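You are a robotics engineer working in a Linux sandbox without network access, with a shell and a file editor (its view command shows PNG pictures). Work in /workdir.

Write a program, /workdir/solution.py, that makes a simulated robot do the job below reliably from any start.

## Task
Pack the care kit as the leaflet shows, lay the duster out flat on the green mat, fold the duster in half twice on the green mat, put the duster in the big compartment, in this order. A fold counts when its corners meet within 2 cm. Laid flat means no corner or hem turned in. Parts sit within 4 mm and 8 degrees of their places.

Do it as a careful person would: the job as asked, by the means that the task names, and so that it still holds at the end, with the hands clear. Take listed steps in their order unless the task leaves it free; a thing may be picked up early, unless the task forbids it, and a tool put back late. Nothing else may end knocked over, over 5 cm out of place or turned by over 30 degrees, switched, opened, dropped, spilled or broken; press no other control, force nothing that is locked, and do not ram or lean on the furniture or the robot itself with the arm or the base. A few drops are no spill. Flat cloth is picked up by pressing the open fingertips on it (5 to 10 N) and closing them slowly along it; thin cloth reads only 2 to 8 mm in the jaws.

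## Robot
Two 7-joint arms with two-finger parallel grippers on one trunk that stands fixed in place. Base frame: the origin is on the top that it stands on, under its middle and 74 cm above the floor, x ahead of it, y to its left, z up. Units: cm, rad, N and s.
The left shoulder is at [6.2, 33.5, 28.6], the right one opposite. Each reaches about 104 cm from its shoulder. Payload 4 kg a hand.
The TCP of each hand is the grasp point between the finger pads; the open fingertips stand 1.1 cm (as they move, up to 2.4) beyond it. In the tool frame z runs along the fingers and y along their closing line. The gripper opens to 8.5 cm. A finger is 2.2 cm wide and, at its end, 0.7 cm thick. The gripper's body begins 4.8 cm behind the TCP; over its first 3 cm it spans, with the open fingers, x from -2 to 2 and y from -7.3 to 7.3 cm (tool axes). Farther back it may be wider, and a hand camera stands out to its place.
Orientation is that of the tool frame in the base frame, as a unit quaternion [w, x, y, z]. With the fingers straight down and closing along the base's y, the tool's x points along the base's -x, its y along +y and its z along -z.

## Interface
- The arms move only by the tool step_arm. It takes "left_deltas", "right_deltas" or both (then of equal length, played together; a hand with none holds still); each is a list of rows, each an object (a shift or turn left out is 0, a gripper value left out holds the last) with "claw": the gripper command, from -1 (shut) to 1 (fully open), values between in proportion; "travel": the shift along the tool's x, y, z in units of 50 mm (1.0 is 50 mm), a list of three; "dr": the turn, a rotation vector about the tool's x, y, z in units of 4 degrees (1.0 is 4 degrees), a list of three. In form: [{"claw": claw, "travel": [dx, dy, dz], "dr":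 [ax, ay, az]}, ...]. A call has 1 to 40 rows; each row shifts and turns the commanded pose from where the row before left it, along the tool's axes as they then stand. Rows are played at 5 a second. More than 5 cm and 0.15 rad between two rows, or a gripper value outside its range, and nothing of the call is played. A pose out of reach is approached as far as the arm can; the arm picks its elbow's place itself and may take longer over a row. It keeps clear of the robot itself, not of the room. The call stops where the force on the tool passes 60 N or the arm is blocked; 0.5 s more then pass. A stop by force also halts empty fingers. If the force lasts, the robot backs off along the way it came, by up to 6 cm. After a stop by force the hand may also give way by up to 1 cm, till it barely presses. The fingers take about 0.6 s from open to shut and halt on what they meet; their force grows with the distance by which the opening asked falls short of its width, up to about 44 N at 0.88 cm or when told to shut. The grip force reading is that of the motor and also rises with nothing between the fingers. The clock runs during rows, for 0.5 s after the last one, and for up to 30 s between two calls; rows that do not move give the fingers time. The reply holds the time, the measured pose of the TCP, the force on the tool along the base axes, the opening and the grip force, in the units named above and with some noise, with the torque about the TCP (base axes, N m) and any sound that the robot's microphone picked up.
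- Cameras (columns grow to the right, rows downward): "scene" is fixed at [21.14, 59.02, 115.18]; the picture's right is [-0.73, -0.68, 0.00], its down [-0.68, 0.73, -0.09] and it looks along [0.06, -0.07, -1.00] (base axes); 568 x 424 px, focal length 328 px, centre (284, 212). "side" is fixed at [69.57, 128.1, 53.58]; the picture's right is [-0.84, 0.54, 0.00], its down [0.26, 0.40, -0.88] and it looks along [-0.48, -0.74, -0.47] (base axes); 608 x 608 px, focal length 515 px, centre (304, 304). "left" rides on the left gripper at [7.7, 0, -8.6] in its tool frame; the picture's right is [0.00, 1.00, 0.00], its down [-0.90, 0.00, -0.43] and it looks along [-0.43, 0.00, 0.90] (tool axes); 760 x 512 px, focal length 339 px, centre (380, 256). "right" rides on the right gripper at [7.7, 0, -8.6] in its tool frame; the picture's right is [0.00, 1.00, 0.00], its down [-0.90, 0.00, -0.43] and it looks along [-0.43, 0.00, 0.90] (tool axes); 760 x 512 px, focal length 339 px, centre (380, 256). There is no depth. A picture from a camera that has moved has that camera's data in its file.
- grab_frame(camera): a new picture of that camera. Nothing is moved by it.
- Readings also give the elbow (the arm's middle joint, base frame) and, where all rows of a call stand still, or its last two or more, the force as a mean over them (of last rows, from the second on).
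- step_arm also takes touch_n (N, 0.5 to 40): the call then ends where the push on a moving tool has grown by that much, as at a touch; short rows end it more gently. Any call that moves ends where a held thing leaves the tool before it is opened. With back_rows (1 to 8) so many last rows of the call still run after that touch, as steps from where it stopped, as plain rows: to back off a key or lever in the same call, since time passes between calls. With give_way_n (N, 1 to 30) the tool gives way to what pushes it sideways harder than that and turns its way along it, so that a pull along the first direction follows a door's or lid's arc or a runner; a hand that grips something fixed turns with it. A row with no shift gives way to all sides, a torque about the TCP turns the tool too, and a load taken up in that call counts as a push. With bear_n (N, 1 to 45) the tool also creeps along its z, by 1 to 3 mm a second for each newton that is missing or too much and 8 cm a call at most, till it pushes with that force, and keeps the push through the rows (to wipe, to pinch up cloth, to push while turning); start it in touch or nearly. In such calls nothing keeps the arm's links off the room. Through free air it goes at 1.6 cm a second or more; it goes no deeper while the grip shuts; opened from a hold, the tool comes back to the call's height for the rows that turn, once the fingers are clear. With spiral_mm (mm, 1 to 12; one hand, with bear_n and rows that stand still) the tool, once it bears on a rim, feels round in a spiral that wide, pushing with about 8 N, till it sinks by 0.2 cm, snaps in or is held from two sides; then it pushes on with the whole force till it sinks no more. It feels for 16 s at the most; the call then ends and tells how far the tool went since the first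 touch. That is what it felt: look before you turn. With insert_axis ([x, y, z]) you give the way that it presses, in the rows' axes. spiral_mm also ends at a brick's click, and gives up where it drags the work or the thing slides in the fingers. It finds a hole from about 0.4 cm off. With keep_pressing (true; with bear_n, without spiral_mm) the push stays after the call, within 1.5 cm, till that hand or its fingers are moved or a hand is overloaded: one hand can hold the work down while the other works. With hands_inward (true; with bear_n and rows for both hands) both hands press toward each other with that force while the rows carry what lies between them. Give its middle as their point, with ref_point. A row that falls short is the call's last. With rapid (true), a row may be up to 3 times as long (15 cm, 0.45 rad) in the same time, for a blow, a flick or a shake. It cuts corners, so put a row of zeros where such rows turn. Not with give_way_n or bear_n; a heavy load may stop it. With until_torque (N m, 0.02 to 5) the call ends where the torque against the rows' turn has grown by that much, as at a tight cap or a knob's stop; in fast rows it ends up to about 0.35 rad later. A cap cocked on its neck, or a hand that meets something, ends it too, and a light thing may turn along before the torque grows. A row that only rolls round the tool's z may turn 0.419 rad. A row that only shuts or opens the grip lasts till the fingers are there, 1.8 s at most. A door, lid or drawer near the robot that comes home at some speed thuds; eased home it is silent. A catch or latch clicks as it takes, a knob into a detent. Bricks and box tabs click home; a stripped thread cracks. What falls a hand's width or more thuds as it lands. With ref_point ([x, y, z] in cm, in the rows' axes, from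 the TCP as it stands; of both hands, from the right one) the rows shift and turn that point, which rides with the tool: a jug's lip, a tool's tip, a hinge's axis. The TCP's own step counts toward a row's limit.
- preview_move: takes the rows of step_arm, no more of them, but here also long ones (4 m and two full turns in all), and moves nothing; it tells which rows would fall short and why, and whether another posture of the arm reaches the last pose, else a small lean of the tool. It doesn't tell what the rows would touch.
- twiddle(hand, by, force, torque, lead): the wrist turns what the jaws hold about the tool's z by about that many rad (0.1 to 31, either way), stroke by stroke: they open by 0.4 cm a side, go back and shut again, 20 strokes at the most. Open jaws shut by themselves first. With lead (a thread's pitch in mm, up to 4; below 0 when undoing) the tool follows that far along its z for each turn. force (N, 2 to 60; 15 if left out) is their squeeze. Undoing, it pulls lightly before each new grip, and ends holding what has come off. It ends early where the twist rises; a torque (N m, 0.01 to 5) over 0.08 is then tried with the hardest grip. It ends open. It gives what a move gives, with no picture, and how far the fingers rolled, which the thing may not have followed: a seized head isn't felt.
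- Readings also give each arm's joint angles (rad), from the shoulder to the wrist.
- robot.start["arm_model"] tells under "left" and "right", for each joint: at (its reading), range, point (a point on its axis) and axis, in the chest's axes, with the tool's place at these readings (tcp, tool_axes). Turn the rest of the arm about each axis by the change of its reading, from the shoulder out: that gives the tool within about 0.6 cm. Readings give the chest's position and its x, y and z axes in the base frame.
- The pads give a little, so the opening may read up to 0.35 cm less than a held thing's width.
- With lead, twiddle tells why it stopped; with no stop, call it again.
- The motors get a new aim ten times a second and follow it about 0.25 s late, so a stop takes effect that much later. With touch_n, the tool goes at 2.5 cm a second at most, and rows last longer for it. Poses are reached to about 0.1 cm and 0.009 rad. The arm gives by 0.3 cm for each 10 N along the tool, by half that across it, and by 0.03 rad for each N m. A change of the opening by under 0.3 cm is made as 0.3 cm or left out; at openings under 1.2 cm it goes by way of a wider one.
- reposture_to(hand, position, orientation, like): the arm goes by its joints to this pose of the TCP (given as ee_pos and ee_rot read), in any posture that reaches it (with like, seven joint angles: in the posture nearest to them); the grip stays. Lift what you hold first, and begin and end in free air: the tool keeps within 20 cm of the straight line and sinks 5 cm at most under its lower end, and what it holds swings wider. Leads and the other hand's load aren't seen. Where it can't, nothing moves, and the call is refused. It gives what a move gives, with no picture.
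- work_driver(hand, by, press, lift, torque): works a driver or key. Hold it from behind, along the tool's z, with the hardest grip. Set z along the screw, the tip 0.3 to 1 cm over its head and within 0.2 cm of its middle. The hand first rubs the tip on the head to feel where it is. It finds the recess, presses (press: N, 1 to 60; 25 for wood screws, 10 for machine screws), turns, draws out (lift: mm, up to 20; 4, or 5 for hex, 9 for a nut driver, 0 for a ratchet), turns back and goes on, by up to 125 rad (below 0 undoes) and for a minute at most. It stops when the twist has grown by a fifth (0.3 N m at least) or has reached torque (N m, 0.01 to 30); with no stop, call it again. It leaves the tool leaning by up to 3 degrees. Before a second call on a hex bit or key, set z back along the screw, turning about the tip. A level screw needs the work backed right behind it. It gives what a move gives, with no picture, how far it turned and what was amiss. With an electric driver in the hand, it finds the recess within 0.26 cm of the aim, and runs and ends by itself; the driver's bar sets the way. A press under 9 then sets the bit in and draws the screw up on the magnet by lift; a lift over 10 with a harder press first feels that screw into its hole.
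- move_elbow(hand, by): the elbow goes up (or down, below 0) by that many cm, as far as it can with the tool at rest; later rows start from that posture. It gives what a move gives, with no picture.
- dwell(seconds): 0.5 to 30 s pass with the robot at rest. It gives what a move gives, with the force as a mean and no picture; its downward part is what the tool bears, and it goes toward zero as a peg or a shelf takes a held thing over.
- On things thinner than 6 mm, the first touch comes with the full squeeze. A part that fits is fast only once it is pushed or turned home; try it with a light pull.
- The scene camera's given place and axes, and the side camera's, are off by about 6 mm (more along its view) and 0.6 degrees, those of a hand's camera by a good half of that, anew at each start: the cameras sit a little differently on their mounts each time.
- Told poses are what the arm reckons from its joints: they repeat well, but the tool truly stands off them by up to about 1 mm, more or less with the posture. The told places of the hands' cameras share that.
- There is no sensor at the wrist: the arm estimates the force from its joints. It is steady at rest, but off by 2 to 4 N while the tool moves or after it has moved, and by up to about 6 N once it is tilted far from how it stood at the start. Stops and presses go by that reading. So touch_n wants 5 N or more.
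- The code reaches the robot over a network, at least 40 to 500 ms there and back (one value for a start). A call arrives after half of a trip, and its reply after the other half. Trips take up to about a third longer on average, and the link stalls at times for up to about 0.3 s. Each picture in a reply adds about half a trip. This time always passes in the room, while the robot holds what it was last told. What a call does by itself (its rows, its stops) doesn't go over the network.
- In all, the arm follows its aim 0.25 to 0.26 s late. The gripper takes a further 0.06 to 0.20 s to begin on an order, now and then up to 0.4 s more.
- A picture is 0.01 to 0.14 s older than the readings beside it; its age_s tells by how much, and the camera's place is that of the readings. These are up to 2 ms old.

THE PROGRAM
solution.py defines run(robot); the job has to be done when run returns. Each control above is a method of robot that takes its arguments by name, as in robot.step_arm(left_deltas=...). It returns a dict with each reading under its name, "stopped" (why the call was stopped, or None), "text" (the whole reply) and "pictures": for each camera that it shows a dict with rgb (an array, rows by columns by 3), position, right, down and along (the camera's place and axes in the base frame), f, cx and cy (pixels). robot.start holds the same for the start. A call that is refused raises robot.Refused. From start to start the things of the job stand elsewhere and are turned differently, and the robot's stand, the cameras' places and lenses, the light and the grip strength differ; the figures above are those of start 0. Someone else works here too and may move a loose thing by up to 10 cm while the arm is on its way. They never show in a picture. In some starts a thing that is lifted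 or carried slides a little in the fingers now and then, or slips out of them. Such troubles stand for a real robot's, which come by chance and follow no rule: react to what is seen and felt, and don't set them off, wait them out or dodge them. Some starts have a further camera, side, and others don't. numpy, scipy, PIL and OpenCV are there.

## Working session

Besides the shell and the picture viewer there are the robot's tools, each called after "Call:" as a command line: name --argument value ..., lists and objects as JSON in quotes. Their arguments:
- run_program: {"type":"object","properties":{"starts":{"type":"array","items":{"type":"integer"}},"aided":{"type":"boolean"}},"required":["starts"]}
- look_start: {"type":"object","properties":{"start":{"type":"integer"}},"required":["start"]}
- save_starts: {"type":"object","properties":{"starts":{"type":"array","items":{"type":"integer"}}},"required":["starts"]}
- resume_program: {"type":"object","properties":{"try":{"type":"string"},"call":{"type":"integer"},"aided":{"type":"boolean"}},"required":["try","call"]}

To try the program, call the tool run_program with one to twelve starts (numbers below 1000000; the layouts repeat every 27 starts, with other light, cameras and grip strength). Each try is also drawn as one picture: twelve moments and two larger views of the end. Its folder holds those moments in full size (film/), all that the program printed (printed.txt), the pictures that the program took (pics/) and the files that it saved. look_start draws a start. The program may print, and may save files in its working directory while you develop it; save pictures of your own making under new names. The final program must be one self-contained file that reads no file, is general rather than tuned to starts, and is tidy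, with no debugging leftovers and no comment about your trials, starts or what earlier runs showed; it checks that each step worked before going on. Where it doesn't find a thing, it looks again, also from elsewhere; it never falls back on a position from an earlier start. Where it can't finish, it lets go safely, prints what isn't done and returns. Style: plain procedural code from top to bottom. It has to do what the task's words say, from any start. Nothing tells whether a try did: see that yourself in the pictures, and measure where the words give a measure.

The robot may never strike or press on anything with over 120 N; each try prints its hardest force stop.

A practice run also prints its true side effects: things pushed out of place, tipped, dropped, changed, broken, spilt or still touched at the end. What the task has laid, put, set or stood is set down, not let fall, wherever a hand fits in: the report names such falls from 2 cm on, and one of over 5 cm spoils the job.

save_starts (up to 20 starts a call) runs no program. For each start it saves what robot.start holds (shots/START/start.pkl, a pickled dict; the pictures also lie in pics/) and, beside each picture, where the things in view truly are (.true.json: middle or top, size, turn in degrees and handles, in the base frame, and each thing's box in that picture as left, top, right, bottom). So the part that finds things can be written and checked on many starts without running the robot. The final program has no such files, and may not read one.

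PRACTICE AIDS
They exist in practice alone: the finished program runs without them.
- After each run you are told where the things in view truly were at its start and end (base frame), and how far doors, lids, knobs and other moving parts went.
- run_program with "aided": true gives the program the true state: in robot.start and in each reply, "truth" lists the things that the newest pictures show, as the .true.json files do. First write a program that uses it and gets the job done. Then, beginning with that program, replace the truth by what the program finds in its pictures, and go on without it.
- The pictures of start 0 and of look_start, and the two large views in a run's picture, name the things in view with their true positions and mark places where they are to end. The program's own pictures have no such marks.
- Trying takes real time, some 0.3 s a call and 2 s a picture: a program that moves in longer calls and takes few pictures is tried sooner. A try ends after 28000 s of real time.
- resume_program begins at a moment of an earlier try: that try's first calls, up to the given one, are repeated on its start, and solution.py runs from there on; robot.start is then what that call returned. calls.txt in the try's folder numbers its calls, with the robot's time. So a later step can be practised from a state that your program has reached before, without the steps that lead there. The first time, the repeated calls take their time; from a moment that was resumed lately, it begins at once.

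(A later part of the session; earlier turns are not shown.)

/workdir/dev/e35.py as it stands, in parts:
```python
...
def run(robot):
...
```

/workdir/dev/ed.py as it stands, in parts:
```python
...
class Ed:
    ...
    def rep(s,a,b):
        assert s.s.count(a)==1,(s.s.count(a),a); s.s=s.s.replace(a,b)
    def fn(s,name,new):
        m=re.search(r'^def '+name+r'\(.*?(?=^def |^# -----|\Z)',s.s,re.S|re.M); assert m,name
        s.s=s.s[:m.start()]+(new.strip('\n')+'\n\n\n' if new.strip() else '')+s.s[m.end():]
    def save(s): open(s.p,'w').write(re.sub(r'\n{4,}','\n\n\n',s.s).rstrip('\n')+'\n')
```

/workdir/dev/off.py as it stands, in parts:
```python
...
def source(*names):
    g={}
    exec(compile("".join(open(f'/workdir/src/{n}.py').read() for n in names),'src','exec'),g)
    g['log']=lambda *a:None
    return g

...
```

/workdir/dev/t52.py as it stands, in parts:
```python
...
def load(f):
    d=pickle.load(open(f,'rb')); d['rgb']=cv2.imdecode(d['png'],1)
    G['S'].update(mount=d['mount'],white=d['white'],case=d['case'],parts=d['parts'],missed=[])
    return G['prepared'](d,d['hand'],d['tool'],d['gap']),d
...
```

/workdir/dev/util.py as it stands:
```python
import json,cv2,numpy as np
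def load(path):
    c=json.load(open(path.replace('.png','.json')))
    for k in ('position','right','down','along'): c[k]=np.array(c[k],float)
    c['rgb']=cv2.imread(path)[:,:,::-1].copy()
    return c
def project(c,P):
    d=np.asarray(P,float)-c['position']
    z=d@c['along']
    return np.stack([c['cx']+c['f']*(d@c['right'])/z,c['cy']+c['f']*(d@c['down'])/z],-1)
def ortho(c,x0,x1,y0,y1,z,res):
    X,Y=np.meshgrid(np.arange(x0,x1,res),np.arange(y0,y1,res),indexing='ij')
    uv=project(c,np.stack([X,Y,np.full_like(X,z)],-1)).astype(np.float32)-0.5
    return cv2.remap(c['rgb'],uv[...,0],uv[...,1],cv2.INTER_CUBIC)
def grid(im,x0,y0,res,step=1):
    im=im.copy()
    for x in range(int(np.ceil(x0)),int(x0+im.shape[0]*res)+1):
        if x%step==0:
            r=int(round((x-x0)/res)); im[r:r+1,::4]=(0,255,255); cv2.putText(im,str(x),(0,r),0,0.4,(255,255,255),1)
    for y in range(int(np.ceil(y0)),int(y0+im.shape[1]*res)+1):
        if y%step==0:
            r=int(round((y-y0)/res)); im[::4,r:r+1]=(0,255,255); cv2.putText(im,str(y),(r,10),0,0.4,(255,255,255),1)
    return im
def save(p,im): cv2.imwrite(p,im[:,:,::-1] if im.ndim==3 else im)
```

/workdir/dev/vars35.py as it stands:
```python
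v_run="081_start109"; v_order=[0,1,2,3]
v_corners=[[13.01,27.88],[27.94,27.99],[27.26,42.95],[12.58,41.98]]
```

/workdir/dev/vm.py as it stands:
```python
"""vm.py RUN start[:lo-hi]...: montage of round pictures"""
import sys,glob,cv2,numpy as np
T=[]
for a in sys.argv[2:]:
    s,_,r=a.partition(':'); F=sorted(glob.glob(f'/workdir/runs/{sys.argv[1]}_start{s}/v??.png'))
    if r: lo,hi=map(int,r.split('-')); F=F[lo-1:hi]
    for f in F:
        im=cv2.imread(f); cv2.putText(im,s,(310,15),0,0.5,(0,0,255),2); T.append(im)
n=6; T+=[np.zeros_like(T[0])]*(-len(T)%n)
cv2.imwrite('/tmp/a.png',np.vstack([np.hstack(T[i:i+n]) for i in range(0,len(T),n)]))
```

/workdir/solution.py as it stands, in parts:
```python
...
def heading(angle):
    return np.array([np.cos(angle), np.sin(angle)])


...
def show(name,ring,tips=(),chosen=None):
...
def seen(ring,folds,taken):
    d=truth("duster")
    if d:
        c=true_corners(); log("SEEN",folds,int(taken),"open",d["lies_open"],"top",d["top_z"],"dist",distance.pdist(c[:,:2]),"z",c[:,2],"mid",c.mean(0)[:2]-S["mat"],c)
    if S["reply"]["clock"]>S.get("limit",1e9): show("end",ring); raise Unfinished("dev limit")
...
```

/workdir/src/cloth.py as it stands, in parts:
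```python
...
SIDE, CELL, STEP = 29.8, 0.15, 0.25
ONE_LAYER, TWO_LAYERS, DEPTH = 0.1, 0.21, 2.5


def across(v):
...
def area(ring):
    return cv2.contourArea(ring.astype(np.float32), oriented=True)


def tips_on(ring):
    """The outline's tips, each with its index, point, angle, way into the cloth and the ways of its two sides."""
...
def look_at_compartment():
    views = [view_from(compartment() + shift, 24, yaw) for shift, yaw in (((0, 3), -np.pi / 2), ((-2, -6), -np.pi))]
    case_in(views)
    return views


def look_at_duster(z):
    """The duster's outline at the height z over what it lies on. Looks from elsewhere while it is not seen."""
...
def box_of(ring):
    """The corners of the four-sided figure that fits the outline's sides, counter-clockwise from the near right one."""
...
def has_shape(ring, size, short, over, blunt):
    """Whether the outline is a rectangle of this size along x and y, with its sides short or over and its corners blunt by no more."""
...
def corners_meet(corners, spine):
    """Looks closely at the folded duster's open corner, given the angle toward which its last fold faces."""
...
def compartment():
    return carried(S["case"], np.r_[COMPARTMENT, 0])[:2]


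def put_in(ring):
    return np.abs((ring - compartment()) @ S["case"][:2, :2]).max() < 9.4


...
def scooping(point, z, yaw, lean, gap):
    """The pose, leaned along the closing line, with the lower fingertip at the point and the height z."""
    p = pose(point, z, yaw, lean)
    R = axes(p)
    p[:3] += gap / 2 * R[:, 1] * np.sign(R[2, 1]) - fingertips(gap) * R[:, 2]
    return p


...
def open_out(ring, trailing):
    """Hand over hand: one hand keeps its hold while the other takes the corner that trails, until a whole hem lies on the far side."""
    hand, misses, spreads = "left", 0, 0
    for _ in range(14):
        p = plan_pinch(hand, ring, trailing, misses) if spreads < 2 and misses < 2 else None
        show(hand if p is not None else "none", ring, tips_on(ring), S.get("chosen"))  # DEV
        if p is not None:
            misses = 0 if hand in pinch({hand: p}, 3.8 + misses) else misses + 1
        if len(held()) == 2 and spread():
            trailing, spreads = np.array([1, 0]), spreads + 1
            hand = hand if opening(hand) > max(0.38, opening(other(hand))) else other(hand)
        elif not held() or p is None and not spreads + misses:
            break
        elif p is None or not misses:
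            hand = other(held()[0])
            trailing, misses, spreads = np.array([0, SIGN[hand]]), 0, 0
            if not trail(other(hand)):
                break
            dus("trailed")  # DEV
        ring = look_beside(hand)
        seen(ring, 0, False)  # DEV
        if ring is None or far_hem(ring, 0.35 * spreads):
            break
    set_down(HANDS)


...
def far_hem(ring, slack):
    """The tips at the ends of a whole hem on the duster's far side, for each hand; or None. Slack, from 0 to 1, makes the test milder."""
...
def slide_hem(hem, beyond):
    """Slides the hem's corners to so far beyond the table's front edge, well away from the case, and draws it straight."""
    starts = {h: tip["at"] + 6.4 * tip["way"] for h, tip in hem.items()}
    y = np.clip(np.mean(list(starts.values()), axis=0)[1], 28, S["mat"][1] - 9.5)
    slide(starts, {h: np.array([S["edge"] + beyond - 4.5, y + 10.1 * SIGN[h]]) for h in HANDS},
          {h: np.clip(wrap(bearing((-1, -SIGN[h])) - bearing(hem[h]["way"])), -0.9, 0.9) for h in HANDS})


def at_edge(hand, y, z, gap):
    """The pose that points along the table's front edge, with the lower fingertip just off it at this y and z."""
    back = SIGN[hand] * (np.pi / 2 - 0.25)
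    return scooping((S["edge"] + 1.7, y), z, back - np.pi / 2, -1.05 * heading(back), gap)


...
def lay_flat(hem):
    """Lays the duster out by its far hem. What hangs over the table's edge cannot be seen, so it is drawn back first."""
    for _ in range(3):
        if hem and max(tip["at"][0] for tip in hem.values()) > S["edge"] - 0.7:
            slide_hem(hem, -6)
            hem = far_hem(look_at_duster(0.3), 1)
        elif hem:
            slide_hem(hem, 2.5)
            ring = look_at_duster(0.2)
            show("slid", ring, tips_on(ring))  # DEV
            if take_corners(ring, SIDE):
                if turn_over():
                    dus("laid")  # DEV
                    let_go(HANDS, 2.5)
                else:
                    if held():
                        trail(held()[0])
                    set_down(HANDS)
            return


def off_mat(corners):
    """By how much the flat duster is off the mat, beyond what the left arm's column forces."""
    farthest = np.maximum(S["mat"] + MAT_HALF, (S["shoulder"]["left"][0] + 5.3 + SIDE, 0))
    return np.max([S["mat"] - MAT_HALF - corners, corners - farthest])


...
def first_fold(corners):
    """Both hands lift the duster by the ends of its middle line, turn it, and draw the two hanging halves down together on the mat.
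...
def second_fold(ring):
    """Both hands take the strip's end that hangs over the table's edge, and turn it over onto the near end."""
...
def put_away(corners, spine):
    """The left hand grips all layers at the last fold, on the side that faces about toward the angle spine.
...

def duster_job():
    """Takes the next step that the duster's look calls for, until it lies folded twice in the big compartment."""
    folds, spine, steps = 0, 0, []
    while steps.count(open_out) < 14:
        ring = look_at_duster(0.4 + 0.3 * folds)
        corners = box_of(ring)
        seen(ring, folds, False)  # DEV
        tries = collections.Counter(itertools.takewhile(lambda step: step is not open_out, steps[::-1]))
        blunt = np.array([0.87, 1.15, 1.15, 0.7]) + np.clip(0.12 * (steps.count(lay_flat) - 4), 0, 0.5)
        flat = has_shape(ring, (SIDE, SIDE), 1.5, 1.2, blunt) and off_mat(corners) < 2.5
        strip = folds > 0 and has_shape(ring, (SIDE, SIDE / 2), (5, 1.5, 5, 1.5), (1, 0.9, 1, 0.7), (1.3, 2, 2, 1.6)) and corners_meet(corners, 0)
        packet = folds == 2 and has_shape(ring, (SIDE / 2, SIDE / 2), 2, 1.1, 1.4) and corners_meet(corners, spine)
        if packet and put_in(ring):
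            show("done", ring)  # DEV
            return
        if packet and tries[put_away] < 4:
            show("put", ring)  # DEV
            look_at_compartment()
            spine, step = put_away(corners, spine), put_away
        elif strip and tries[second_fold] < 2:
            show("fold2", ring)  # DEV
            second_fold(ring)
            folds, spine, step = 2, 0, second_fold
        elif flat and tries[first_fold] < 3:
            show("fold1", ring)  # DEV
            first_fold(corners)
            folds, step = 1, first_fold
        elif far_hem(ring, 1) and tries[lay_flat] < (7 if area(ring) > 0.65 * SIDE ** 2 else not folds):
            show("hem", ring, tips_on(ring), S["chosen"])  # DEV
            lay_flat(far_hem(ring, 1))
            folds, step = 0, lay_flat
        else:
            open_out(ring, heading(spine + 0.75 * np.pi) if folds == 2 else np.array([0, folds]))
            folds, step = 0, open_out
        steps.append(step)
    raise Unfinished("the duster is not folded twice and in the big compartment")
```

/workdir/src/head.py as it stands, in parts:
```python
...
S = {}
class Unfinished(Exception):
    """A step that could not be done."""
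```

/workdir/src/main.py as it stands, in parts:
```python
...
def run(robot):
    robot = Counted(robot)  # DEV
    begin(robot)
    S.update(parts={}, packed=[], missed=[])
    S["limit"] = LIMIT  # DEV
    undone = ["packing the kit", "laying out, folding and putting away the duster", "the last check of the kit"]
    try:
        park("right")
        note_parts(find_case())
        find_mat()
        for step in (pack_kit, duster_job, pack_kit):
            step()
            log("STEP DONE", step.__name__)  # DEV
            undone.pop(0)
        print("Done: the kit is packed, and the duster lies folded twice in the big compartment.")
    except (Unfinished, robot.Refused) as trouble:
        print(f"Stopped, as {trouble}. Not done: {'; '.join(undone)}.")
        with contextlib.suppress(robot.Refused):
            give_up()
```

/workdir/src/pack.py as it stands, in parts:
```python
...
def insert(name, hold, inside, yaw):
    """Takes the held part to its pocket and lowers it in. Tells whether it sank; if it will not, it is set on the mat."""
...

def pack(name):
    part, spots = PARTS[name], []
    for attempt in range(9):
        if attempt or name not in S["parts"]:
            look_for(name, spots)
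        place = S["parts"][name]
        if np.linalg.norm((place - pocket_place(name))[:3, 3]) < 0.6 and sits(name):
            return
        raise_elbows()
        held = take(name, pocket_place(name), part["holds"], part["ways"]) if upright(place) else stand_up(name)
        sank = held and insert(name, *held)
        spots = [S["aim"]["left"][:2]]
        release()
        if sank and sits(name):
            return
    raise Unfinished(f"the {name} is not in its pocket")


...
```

View /tmp/a.png

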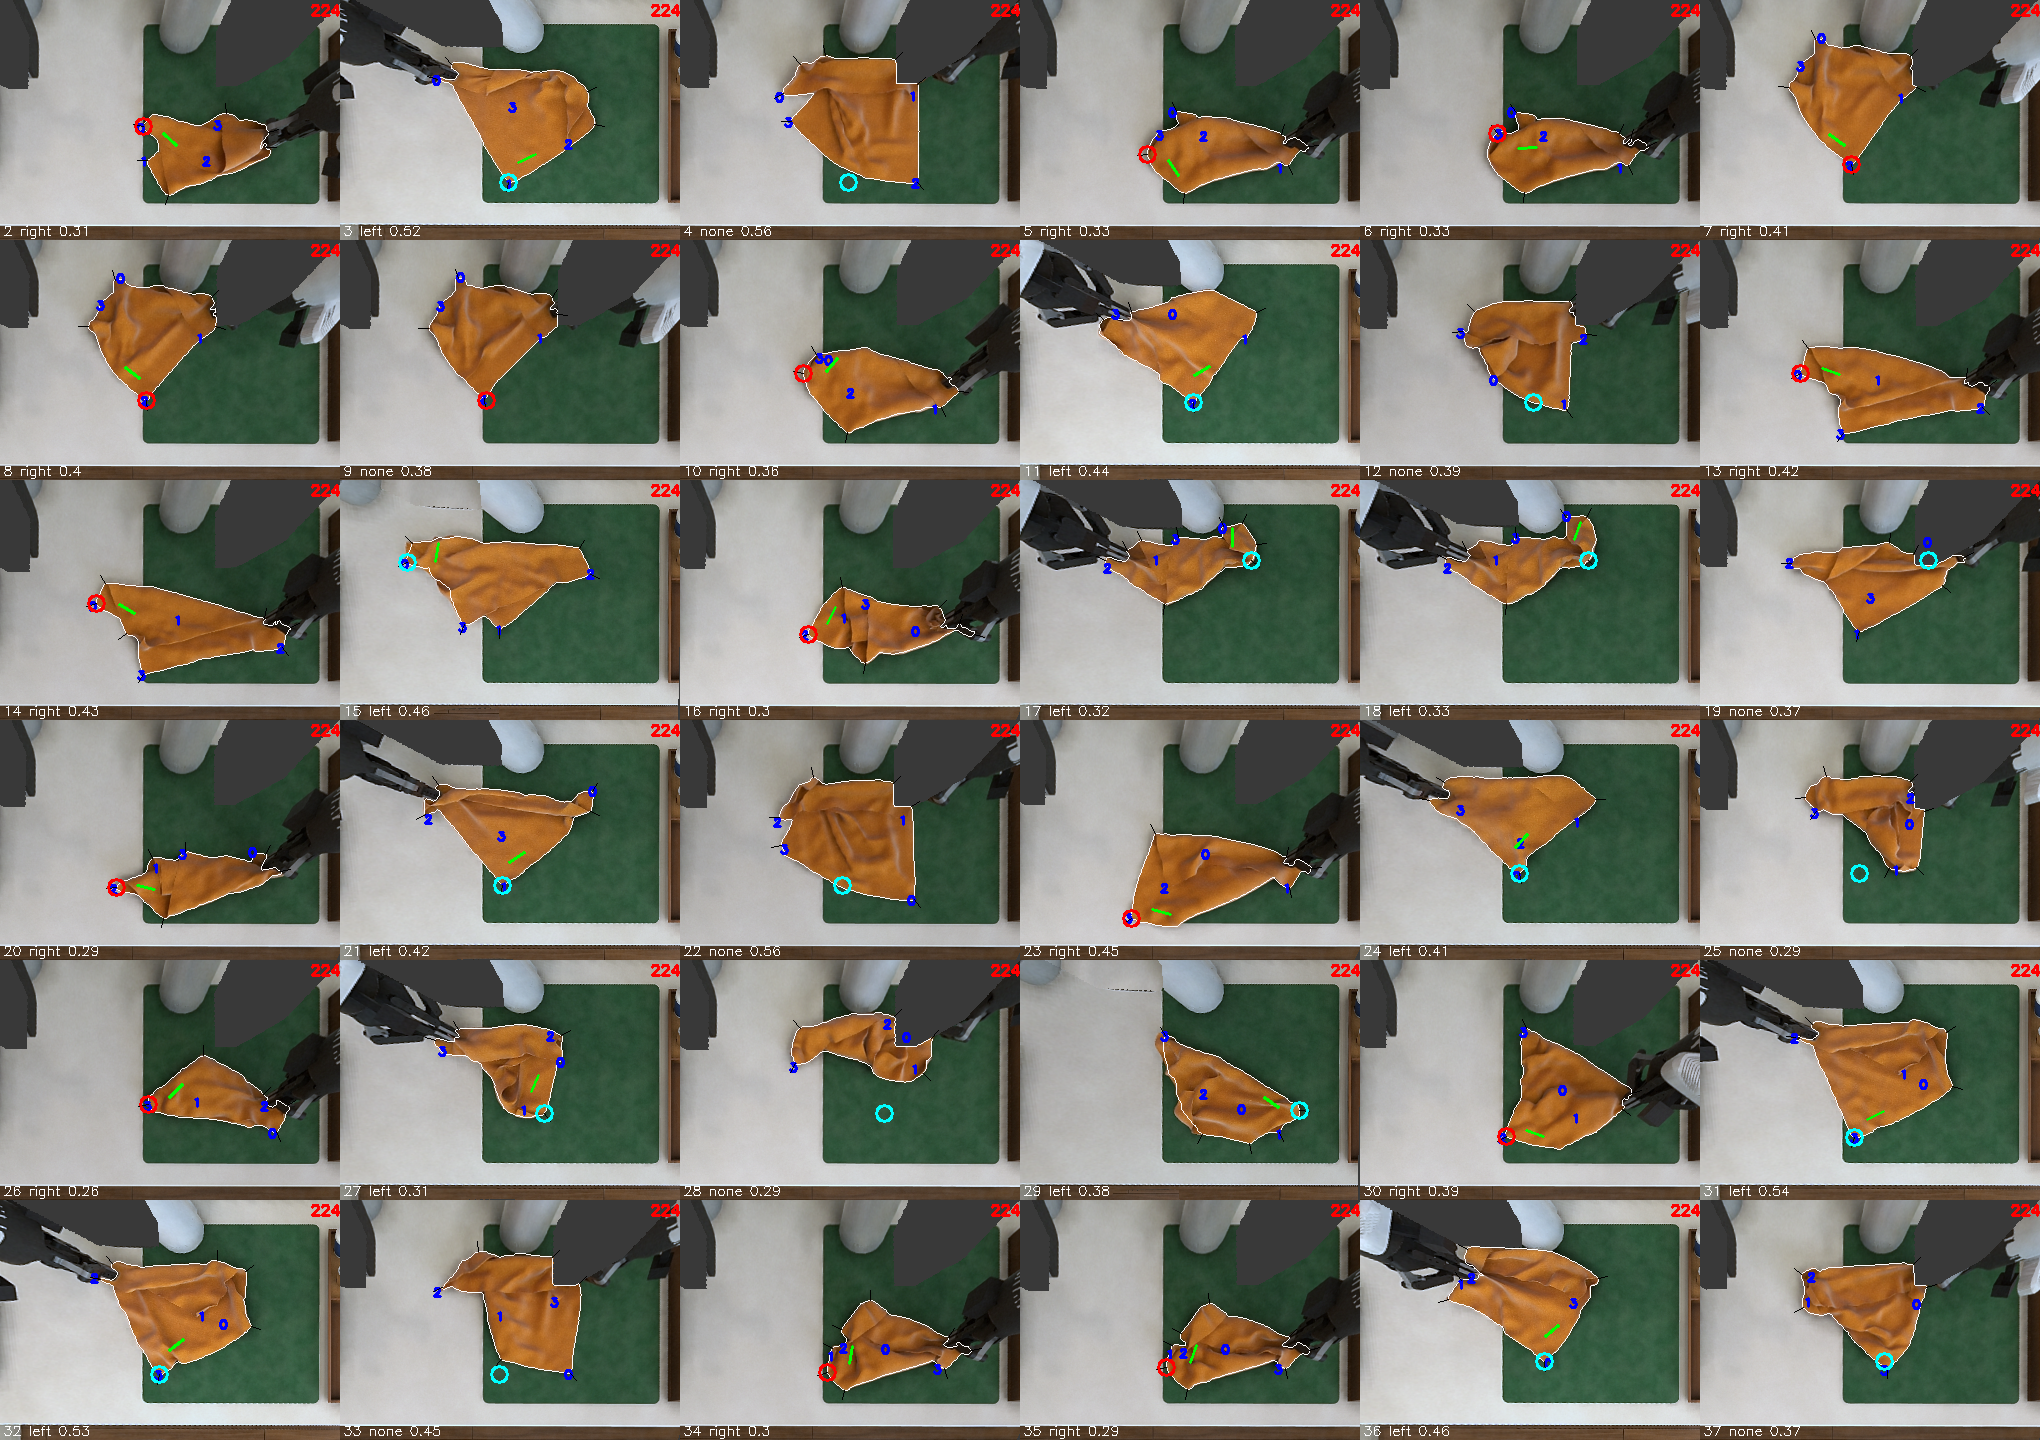

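```bash
cd /workdir && grep -l rapid dev/*.py | tr '\n' ' '; grep -h -B1 -A1 rapid dev/cloth_v*.py dev/e*.py | cut -c1-220 | head -30; python3 - <<'E'
import glob,re,collections,numpy as np,subprocess
T=collections.defaultdict(list)
for r in ('065','069','072','080'):
    out=subprocess.run(['python3','dev/sum.py',r],capture_output=True,text=True).stdout.split('\n')
    k=0; prev=None
    for i,l in enumerate(out):
        if l.startswith('==') or 'trail' in l or ' hem' in l: k=0
        m=re.search(r'span[\d.]+>([\d.]+).*-> ([\d.]+)',l)
        if m and ' hem' not in l and 'trail' not in l:
            k+=1; ok=any(' hem' in x for x in out[i+1:i+3]) and not re.match(r'\d+ (left|right|none)',out[i+1])
            before=re.findall(r'-> ([\d.]+)',out[i-1]); T[r,min(k,4)].append((ok,float(m[1]),float(m[2]),float(before[-1]) if before else 0))
for k,v in sorted(T.items()):
    v=np.array(v); print(k,len(v),'ok %.2f'%v[:,0].mean(),'area %.2f'%v[:,2].mean())
v=np.vstack([v for k,v in T.items() if k[1]>=2])
for lo,hi in ((0,.35),(.35,.45),(.45,.55),(.55,1)):
    s=v[(v[:,3]>=lo)&(v[:,3]<hi)]; print('later spreads, area before',lo,hi,len(s),s[:,0].mean().round(2))
v=np.vstack([v for k,v in T.items() if k[1]>=3] or [np.zeros((0,4))])
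print(v)
E
```

```text
('065', 1) 24 ok 0.08 area 0.43
('065', 2) 20 ok 0.25 area 0.51
('065', 3) 13 ok 0.00 area 0.44
('069', 1) 23 ok 0.13 area 0.45
('069', 2) 17 ok 0.24 area 0.54
('069', 3) 11 ok 0.09 area 0.55
('072', 1) 9 ok 0.33 area 0.44
('072', 2) 6 ok 0.00 area 0.40
('080', 1) 43 ok 0.14 area 0.46
('080', 2) 34 ok 0.29 area 0.51
later spreads, area before 0 0.35 17 0.0
later spreads, area before 0.35 0.45 40 0.2
later spreads, area before 0.45 0.55 27 0.3
later spreads, area before 0.55 1 17 0.24
[[ 0.   13.7   0.18  0.22]
 [ 0.   18.4   0.25  0.34]
 [ 0.   18.1   0.55  0.69]
 [ 0.   20.1   0.55  0.6 ]
 [ 0.   20.6   0.53  0.61]
 [ 0.   21.4   0.5   0.56]
 [ 0.   20.1   0.47  0.5 ]
 [ 0.   28.8   0.25  0.26]
 [ 0.   20.    0.34  0.29]
 [ 0.   20.3   0.61  0.56]
 [ 0.   20.7   0.56  0.48]
 [ 0.   20.5   0.56  0.44]
 [ 0.   16.5   0.42  0.38]
 [ 0.   20.    0.57  0.36]
 [ 0.   19.9   0.62  0.57]
 [ 1.   20.4   0.58  0.44]
 [ 0.   20.3   0.6   0.52]
 [ 0.   20.9   0.63  0.49]
 [ 0.   20.5   0.53  0.58]
 [ 0.   19.    0.58  0.48]
 [ 0.   21.4   0.5   0.61]
 [ 0.   20.8   0.61  0.66]
 [ 0.   17.2   0.21  0.35]
 [ 0.   17.    0.64  0.37]]
```

```bash
cd /workdir && python3 dev/vm.py 080 222:21-25 218:13-15 216:15-16 217:4-5; grep -A22 "ROUND 22 slid" runs/080_start222/log.txt | cut -c1-330 | grep -v "ROUND" | head -14; grep -E "DUSTER slid|rim" runs/080_start222/log.txt runs/080_start218/log.txt runs/080_start217/log.txt| cut -c1-200; grep MAT runs/080_start222/log.txt runs/080_start218/log.txt
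```

```text
[486 t1222 r3333] rim 15.00 44.36
[487 t1230 r3342] move {left: [[46.82 45.72 13.22 -0.25 -0.26 -1.02] [0.02 0.10 -0.22 -0.00 0.00 0.00] [0.60 -0.80 -0.40] 8.48 [-0.51 1.09 0.37 1.20 -0.76 1.92 -1.88] [38.39 51.79 47.69]]} None
[488 t1234 r3347] move {right: [[46.82 13.64 13.22 -2.89 -0.26 1.02] [0.23 -0.36 -0.53 -0.01 0.01 -0.00] [0.30 2.10 1.20] 8.48 [0.49 0.92 0.14 1.61 -1.44 1.14 0.88] [35.90 -17.81 53.99]]} None
[489 t1238 r3351] move {left: [[46.82 40.72 -0.78 -0.25 -0.26 -1.02] [0.00 0.14 -0.30 -0.00 0.00 0.00] [1.50 -0.10 -0.60] 8.48 [-0.49 1.30 0.26 1.26 -0.78 1.64 -1.81] [41.50 52.50 39.80]], right: [[46.82 18.64 -0.78 -2.89 -0.26 1.02] [0.15 -0.57 -0.54 -0.01 0.01 -0.01] [1.50 2.60 0.70] 8.48 [0.52 1.23 0.07 1.45 -1.57 1.04 1.03] 
[490 t1242 r3359] move {left: [[47.62 43.85 1.38 -0.25 -0.26 -1.02] [0.01 0.10 -0.27 0.00 -0.00 0.01] [3.40 -0.80 2.40] 0.16 [-0.53 1.29 0.27 1.16 -0.76 1.73 -1.85] [40.70 53.81 39.99]], right: [[47.62 15.51 1.38 -2.89 -0.26 1.02] [0.09 -0.48 -0.48 -0.01 0.01 -0.00] [1.60 2.00 1.20] 0.00 [0.48 1.18 0.10 1.50 -1.53 1.09 1.03] [40
[490 t1242 r3359] HOLD corners {left: [0.16 [2.75 15.54]], right: [0.00 [3.13 16.51]]}
[492 t1245 r3372] move {left: [[48.48 47.21 9.37 -0.25 -0.26 -1.02] [-0.01 0.14 -0.24 -0.00 0.00 0.01] [1.60 -1.50 -0.70] 2.96 [-0.56 1.19 0.29 1.07 -0.73 1.89 -1.93] [38.79 54.40 44.01]], right: [[48.48 12.14 9.37 -2.89 -0.26 1.02] [0.09 -0.43 -0.47 -0.01 0.01 -0.01] [3.20 3.00 1.10] 3.00 [0.45 1.01 0.14 1.57 -1.44 1.16 0.93] [
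[493 t1249 r3377] move {right: [[32.14 -17.91 21.99 -1.57 -0.06 -0.04] [-0.18 -0.19 -0.19 -0.01 -0.00 -0.01] [1.30 2.20 0.20] 3.00 [0.86 0.15 0.38 2.02 -0.05 1.06 1.10] [10.59 -28.59 70.21]]} None
[494 t1253 r3382] move {left: [[32.29 51.72 34.97 -1.57 -0.12 -0.10] [-0.11 0.03 -0.21 0.01 0.00 0.01] [0.70 1.20 1.20] 8.53 [-0.50 0.13 0.15 1.59 -0.02 1.56 -0.92] [10.69 36.20 70.30]]} None
[496 t1257 r3388] move {left: [[36.06 12.46 35.00 -3.14 -0.02 0.01] [-0.05 -0.05 -0.50 0.00 0.00 0.01] [0.60 2.20 2.40] 8.53 [0.23 0.17 -0.45 1.57 0.08 1.45 -0.69] [12.91 32.00 70.10]]} None
[497 t1257 r3389] SEEN 0 0 open 0.71 top 2.90 dist [29.13 33.54 16.06 15.10 29.90 26.31] z [-1.30 -2.80 1.70 0.50] mid [16.29 -13.69] [[47.40 44.70 -1.30] [46.00 15.60 -2.80] [30.90 15.50 1.70] [31.60 41.80 0.50]]
[497 t1257 r3389] shape? [29.80 29.80] 0.65 0.99 [-9.67 -0.36 -8.93 -2.01] [0.93 0.46 0.52 2.36]
[498 t1263 r3396] move {left: [[41.59 39.81 12.65 -1.66 0.00 0.00] [-0.03 0.11 -0.36 0.00 0.01 0.01] [-0.90 0.30 2.00] 0.00 [-0.20 0.39 -0.01 2.06 0.01 0.68 -1.30] [21.60 36.59 67.51]]} None
[499 t1266 r3401] move {right: [[40.63 20.33 12.65 -1.52 0.00 0.00] [0.13 -0.30 -0.64 -0.01 -0.00 -0.02] [1.90 1.50 0.20] 0.00 [1.11 0.95 0.30 0.97 -0.24 1.27 0.75] [21.70 -2.49 52.91]]} None
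runs/080_start222/log.txt:[225 t498 r1326] DUSTER slid [[47.80 46.40 -0.30] [24.90 46.60 1.50] [33.70 20.10 0.50] [47.30 17.00 -1.70]] 0.75 top 2.40
runs/080_start222/log.txt:[231 t509 r1353] rim 16.79 46.19
runs/080_start222/log.txt:[266 t617 r1596] rim 28.07 42.43
runs/080_start222/log.txt:[360 t868 r2368] DUSTER slid [[32.10 42.80 0.60] [26.60 16.80 2.60] [47.90 14.90 -0.30] [47.60 44.70 -0.40]] 0.76 top 2.60
runs/080_start222/log.txt:[366 t880 r2391] rim 15.00 44.39
runs/080_start222/log.txt:[401 t984 r2627] rim 28.55 43.79
runs/080_start222/log.txt:[418 t1029 r2712] rim 28.02 43.19
runs/080_start222/log.txt:[480 t1210 r3310] DUSTER slid [[47.50 44.60 -0.30] [46.50 15.10 -2.50] [30.50 15.30 1.70] [31.40 41.80 0.50]] 0.75 top 2.90
runs/080_start222/log.txt:[486 t1222 r3333] rim 15.00 44.36
runs/080_start222/log.txt:[502 t1273 r3426] DUSTER slid [[41.90 45.10 0.40] [43.20 15.70 0.10] [31.00 15.70 1.70] [32.00 41.90 1.60]] 0.57 top 3.00
runs/080_start222/log.txt:[513 t1301 r3487] DUSTER slid [[46.80 44.90 -2.40] [46.50 15.40 -2.60] [31.00 15.70 1.70] [32.30 41.90 1.10]] 0.70 top 2.90
runs/080_start222/log.txt:[519 t1314 r3513] rim 15.29 44.67
runs/080_start218/log.txt:[356 t807 r2490] DUSTER slid [[29.70 17.30 0.20] [25.60 38.50 1.70] [41.60 43.00 -1.70] [40.40 13.60 -2.90]] 0.68 top 2.80
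runs/080_start218/log.txt:[362 t818 r2513] rim 13.13 42.63
runs/080_start218/log.txt:[499 t1195 r4099] DUSTER slid [[42.70 18.70 -0.60] [24.50 18.60 1.60] [31.70 46.10 1.40] [42.80 48.20 -1.60]] 0.72 top 1.90
runs/080_start218/log.txt:[505 t1207 r4123] rim 18.69 47.94
runs/080_start217/log.txt:[208 t415 r1051] DUSTER slid [[33.50 15.80 2.20] [24.50 42.60 0.50] [41.70 46.10 -0.90] [41.10 16.40 -1.30]] 0.62 top 3.70
runs/080_start217/log.txt:[214 t428 r1079] rim 16.58 45.68
runs/080_start217/log.txt:[249 t531 r1320] rim 27.84 42.07
runs/080_start222/log.txt:[13 t28 r49] MAT [22.68 43.09] 45.41 [22.70 43.00 0.20]
runs/080_start218/log.txt:[12 t27 r42] MAT [17.65 47.83] 40.45 [17.70 48.00 0.20]
```

View /tmp/a.png

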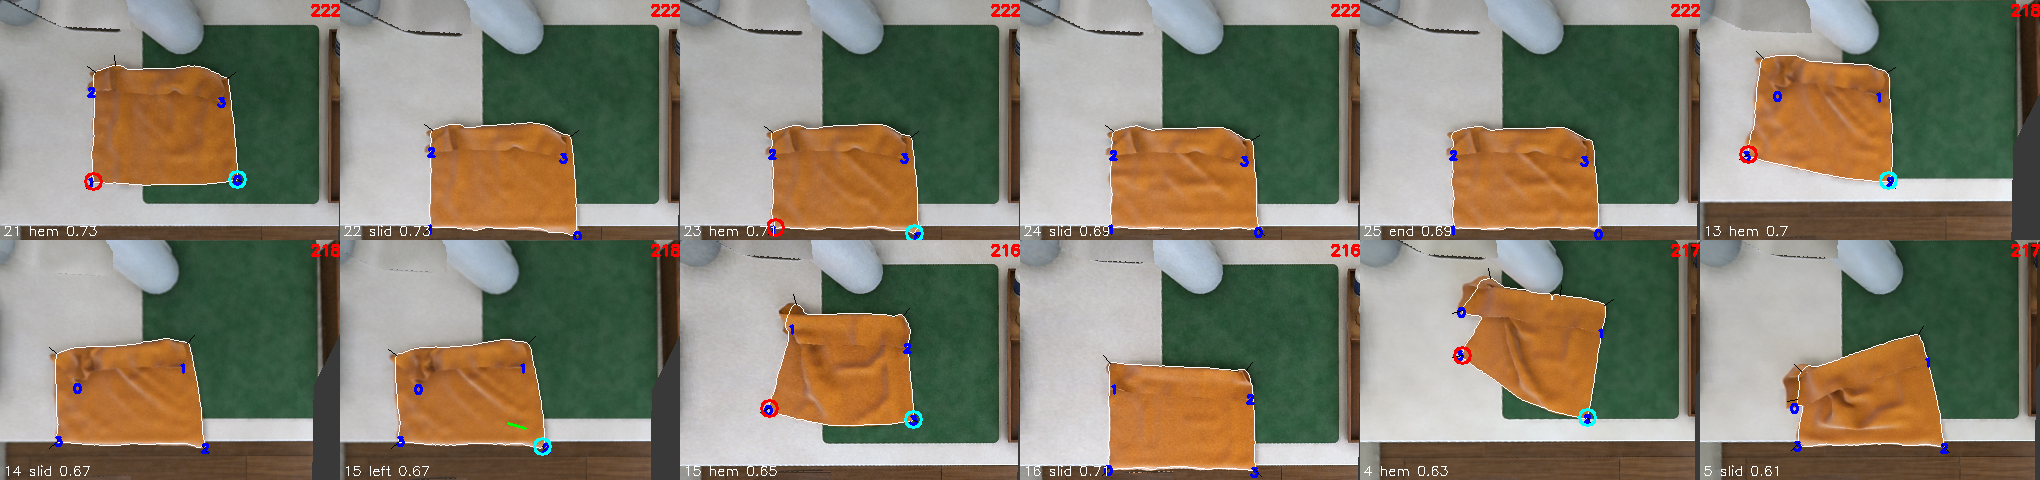

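```bash
cd /workdir && python3 - <<'E'
import sys; sys.path.insert(0,'dev')
from ed import Ed
e=Ed('src/cloth.py')
e.rep('''    """The pose that points along the table's front edge, with the lower fingertip just off it at this y and z."""''',
      '''    """The pose that points along the table's front edge, with the lower fingertip at this y and z, and the closer to the edge the lower it is."""''')
e.rep('scooping((S["edge"] + 1.7, y), z,','scooping((S["edge"] + 1.7 + 0.06 * z, y), z,')
e.rep('''    for _ in range(3):
        if hem and max(''','''    for overhang in (2.5, 2.1, 2.1):
        if hem and max(''')
e.rep("slide_hem(hem, 2.5)","slide_hem(hem, overhang)")
e.rep('''        if ring is None or far_hem(ring, 0.35 * spreads):
''','''        if ring is None or far_hem(ring, 0.35 * spreads) or S["reply"]["clock"] > PATIENCE:
''')
e.fn('duster_job','''
def duster_job():
    """Takes the next step that the duster's look calls for, until it lies folded twice in the big compartment."""
    folds, spine, steps = 0, 0, []
    while True:
        ring = look_at_duster(0.4 + 0.3 * folds)
        corners = box_of(ring)
        seen(ring, folds, False)  # DEV
        tries = collections.Counter(itertools.takewhile(lambda step: step is not open_out, steps[::-1]))
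        blunt = np.array([0.9, 1.15, 1.15, 0.8]) + np.clip(0.1 * (steps.count(lay_flat) - 2), 0, 0.4)
        flat = has_shape(ring, (SIDE, SIDE), 1.5, 1.2, blunt) and off_mat(corners) < 2.5
        strip = folds > 0 and has_shape(ring, (SIDE, SIDE / 2), (5, 1.5, 5, 1.5), (1, 0.9, 1, 0.7), (1.3, 2, 2, 1.6)) and corners_meet(corners, 0)
        packet = folds == 2 and has_shape(ring, (SIDE / 2, SIDE / 2), 2, 1.1, 1.4) and corners_meet(corners, spine)
        if packet and put_in(ring):
            show("done", ring)  # DEV
            return
        if packet and tries[put_away] < 4:
            report("The duster lies folded twice. Putting it in the big compartment.")
            show("put", ring)  # DEV
            look_at_compartment()
            spine, step = put_away(corners, spine), put_away
        elif strip and tries[second_fold] < 2:
            report("The duster lies folded once. Folding it again.")
            show("fold2", ring)  # DEV
            second_fold(ring)
            folds, spine, step = 2, 0, second_fold
        elif flat and tries[first_fold] < 3:
            report("The duster lies flat on the mat. Folding it.")
            show("fold1", ring)  # DEV
            first_fold(corners)
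            folds, step = 1, first_fold
        elif far_hem(ring, 1) and tries[lay_flat] < (7 if area(ring) > 0.65 * SIDE ** 2 else not folds):
            report("Laying the duster flat by its far hem.")
            show("hem", ring, tips_on(ring), S["chosen"])  # DEV
            lay_flat(far_hem(ring, 1))
            folds, step = 0, lay_flat
        elif S["reply"]["clock"] < PATIENCE:
            report("Opening the duster out.")
            open_out(ring, heading(spine + 0.75 * np.pi) if folds == 2 else np.array([0, folds]))
            folds, step = 0, open_out
        else:
            raise Unfinished("the duster would not lie as it should")
        steps.append(step)
''')
e.rep('''ONE_LAYER, TWO_LAYERS, DEPTH = 0.1, 0.21, 2.5
''','''ONE_LAYER, TWO_LAYERS, DEPTH = 0.1, 0.21, 2.5
PATIENCE = 2200  # seconds after which the duster is not opened out anew
''')
e.save()
e=Ed('src/head.py')
e.rep('''    """A step that could not be done."""
''','''    """A step that could not be done."""


def report(text):
    print(f"{S['reply']['clock']:4.0f} s  {text}")
''')
e.save()
e=Ed('src/pack.py')
e.rep('''        if attempt or name not in S["parts"]:
            look_for''','''        if attempt or name not in S["parts"]:
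            report(f"Looking for the {name}.")
            look_for''')
e.rep('''                pack(name)
''','''                pack(name)
                report(f"The {name} sits in its pocket.")
''')
e.save()
e=Ed('src/main.py')
e.rep('''print("Done: the kit''','''report("Done: the kit''')
e.rep('''print(f"Stopped, as''','''report(f"Stopped, as''')
e.save()
E
cat dev/final.py; python3 dev/final.py; python3 -m pyflakes solution.py 2>&1 | head; wc solution.py; head -30 solution.py; awk 'length>160' solution.py | wc -l; sed -n 1,50p dev/mock.py
```

```text
"""builds the clean solution.py"""
import re,subprocess
s="\n\n\n".join(open(f'/workdir/src/{f}.py').read().strip('\n') for f in "head motion see kit pack cloth main".split())+"\n"
s="\n".join(l for l in s.split("\n") if not l.rstrip().endswith("# DEV"))
s=re.sub(r'\n{4,}','\n\n\n',s)
open('/workdir/solution.py','w').write(s)
print(len(s.split("\n")),"lines; longest",max(map(len,s.split("\n"))))
subprocess.run("cd /workdir; python3 -c 'import solution'; python3 -m pyflakes solution.py 2>&1 | head",shell=True)
python3.13: No module named pyflakes
1581 lines; longest 157
python3.13: No module named pyflakes
 1580 11117 81428 solution.py
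import collections
import contextlib
import functools
import itertools

import cv2
import numpy as np
from scipy import ndimage, optimize
from scipy.spatial import distance
from scipy.spatial.transform import Rotation

HANDS = ("left", "right")
SIGN = {"left": 1, "right": -1}
S = {}


class Unfinished(Exception):
    """A step that could not be done."""


def report(text):
    print(f"{S['reply']['clock']:4.0f} s  {text}")


# ---------------------------------------------------------------- poses and moves
# A pose is [x, y, z, yaw, lean_x, lean_y]: the fingers point down, tipped toward the lean by its length in rad.
# At yaw 0 the hand camera looks toward +x and the fingers close along y.

UPPER_ARM, FOREARM, WRIST, TIP = 42.1, 31.4, 31.0, 2.35
HAND_SPOTS = np.array([[0, 0, -WRIST], [0, 0, -23], [0, 0, -16], [0, 0, -9], [0, 4, -6], [0, -4, -6], [7.7, 0, -8.6], [0, 0, 0]])
0
"""a kinematic stand-in for the robot: pictures are drawn from a polygon, to catch coding errors"""
import sys,pickle,numpy as np,cv2,os
sys.path.insert(0,'/workdir')
from scipy.spatial.transform import Rotation
import solution as G
class Mock:
    class Refused(Exception): pass
    def __init__(s):
        s.start=pickle.load(open('/workdir/shots/0/start.pkl','rb')); s.r={k:v for k,v in s.start.items()}; s.r['text']=''; s.r['stopped']=None
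        s.yaw={h:None for h in G.HANDS}; s.n=0; s.hold=0.25
        s.start['truth']=[dict(name='duster',own_corners=[[0,0,0]]*4,lies_open=0,top_z=0)]
    def step_arm(s,left_deltas=None,right_deltas=None,**o):
        for h,rows in (('left',left_deltas),('right',right_deltas)):
            if not rows: continue
            assert len(rows)<=40
            p=np.array(s.r[h+'_ee_pos'],float); R=Rotation.from_quat(np.roll(s.r[h+'_ee_rot'],-1)).as_matrix()
            if s.yaw[h] is None: s.yaw[h]=G.S['aim'][h][3]
            for k,row in enumerate(rows):
                if o.get('touch_n')==6 and k>2: s.r['stopped']='touch'; break
                t=np.array(row.get('travel',[0,0,0]))*5; d=np.array(row.get('dr',[0,0,0]))*np.radians(4)
                assert np.linalg.norm(t)<=5.001 and np.linalg.norm(d)<=.1501,(t,d)
                p=p+R@t; R=R@G.rot(d); q=G.pose_of(p,R,s.yaw[h]); s.yaw[h]=q[3]
                if 'claw' in row: s.r[h+'_opening']=max(s.hold,(row['claw']+1)*4.25)
                st=G.strain(h,q[None],G.S['aim'][G.other(h)])[0]
                if st>1.5 and not (left_deltas and right_deltas): print('strain',h,q.round(2),round(st,1))
            else: s.r['stopped']=None
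            s.r[h+'_ee_pos']=p.tolist(); s.r[h+'_ee_rot']=np.roll(Rotation.from_matrix(R).as_quat(),1).tolist()
            az=G.bearing(p-G.WRIST*R[:,2]-G.S['shoulder'][h]); j=list(s.r[h+'_joint angles']); j[6]=(s.yaw[h]-az+np.pi)*(-1 if h=='left' else 1); s.r[h+'_joint angles']=j
            s.r[h+'_elbow']=G.skeleton(h,G.pose_of(p,R,s.yaw[h])[None])[0,-1].tolist()
        s.r['clock']+=0.6+0.2*len(left_deltas or right_deltas)
        return dict(s.r)
    def reposture_to(s,hand,**k):
        s.r[hand+'_elbow']=G.skeleton(hand,G.measured(hand)[None])[0,-1].tolist(); return dict(s.r)
def poly_ring(P):
    P=np.array(P,float); P=np.vstack([P,P[:1]]); run=np.r_[0,np.cumsum(np.linalg.norm(np.diff(P,axis=0),axis=1))]
    return np.column_stack([np.interp(np.arange(0,run[-1],G.STEP),run,c) for c in P.T])
```

```bash
cd /workdir && cat > dev/t54.py <<'E'
import sys,time; sys.path.insert(0,'/workdir/dev')
from off import *
G=source('head','motion','see','kit','pack')
G['off_truth']=lambda *a:None
for d in sorted(glob.glob('/workdir/runs/080_*')+glob.glob('/workdir/runs/072_*')):
    if not glob.glob(d+'/k004.pkl'): continue
    k4=pickle.load(open(d+'/k004.pkl','rb')); vs=[]
    if k4['by'][0]!='overview': continue
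    for n in (1,2,3):
        k=pickle.load(open(f'{d}/k{n:03d}.pkl','rb')); k['rgb']=cv2.imdecode(k['png'],1)
        G['S'].update(mount=k4['mount'],white=k4['white'],case=k4['case'],parts={},missed=[],packed=[])
        vs.append(G['prepared'](k,'left',k['tool'],k['gap']))
    G['note_parts'](vs)
    print(d[14:],len(G['S']['parts']),len(k4['parts']),max(np.linalg.norm(G['middle_of'](n,p)-k4['truth'][n]['centre']) for n,p in G['S']['parts'].items()).round(2))
E
python3 dev/t54.py
```

```text
072_start190 7 7 0.32
072_start196 7 7 0.11
080_start216 7 7 0.18
080_start217 7 7 0.18
080_start218 7 7 0.23
080_start219 7 7 0.25
080_start220 7 7 0.31
080_start221 7 7 0.23
080_start222 7 7 0.22
080_start223 7 7 0.19
080_start224 7 7 0.12
080_start225 7 7 0.12
080_start228 7 7 0.15
080_start242 7 7 0.18
```

```bash
cd /workdir && python3 dev/final.py && wc -l solution.py && grep -n -i -E "\bDEV\b|\blog\(|\bdus\(|\bshow\(|truth|open\(|imwrite|savez|pickle" solution.py; python3 - <<'E'
import ast,builtins,symtable
src=open('/workdir/solution.py').read()
t=symtable.symtable(src,'s','exec')
top={s.get_name() for s in t.get_symbols() if s.is_assigned() or s.is_imported() or s.is_namespace()}
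used=set()
def walk(tb):
    for s in tb.get_symbols():
        if s.is_referenced() and (s.is_global() or tb.get_type()=='module'):
            used.add(s.get_name())
            if s.get_name() not in top and not hasattr(builtins,s.get_name()):
                print('UNDEFINED',tb.get_name(),s.get_name())
        if tb.get_type()=='function' and s.is_local() and s.is_assigned() and not s.is_referenced() and not s.is_parameter():
            free=any(s.get_name() in c.get_frees() for c in tb.get_children() if c.get_type()=='function')
            if not free and s.get_name()!='_': print('unused local',tb.get_name(),s.get_name())
    for c in tb.get_children(): walk(c)
walk(t)
print('unused top',top-used)
E
```

```text
python3.13: No module named pyflakes
1581 lines; longest 157
1580 solution.py
612:            slopes = np.array(np.gradient(np.log(img.mean(2) + 0.03))) * (img.min(2) > 0.62 * img.max(2))
1107:    mask, shade = sample(mask_of(view, "tan"), uv), np.log(np.nan_to_num(sample(view["img"], uv)[..., :2].sum(2)) + 0.02)
unused local move gaps
unused local skeleton elbow
unused local glide leg
unused local glide at
unused local glide m
unused local glide t
unused local prepared side
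unused local corners_of middle
unused local corners_of size
unused local silhouettes sunk
unused local lying_slide streaks
unused local search_part others
unused local search_part taken
unused local search_part tops
unused local search_part yaws
unused local search_part lie
unused local search_part share
unused local look_for height
unused local obstacles place
unused local carry height
unused local way_in seat
unused local pack_kit tray
unused local find_mat views
unused local outline_in size
unused local outline_in run
unused local tips_on angle
unused local top_layer_off shade
unused local top_layer_off ends
unused local top_layer_off reach
unused local corners_meet k
unused local corners_meet ways
unused local genexpr leg
unused local genexpr p
unused local pinch p
unused local stretch more
unused local spread middle
unused local spread turn
unused local spread hang
unused local spread way
unused local slide spots
unused local slide k
unused local slide t
unused local slide_hem y
unused local take_corners sides
unused local turn_over way
unused local turn_over lasts
unused local first_fold start
unused local first_fold at
unused local first_fold turning
unused local first_fold laying
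unused local second_fold shift
unused local put_away lean
unused top {'run', 'force'}
```

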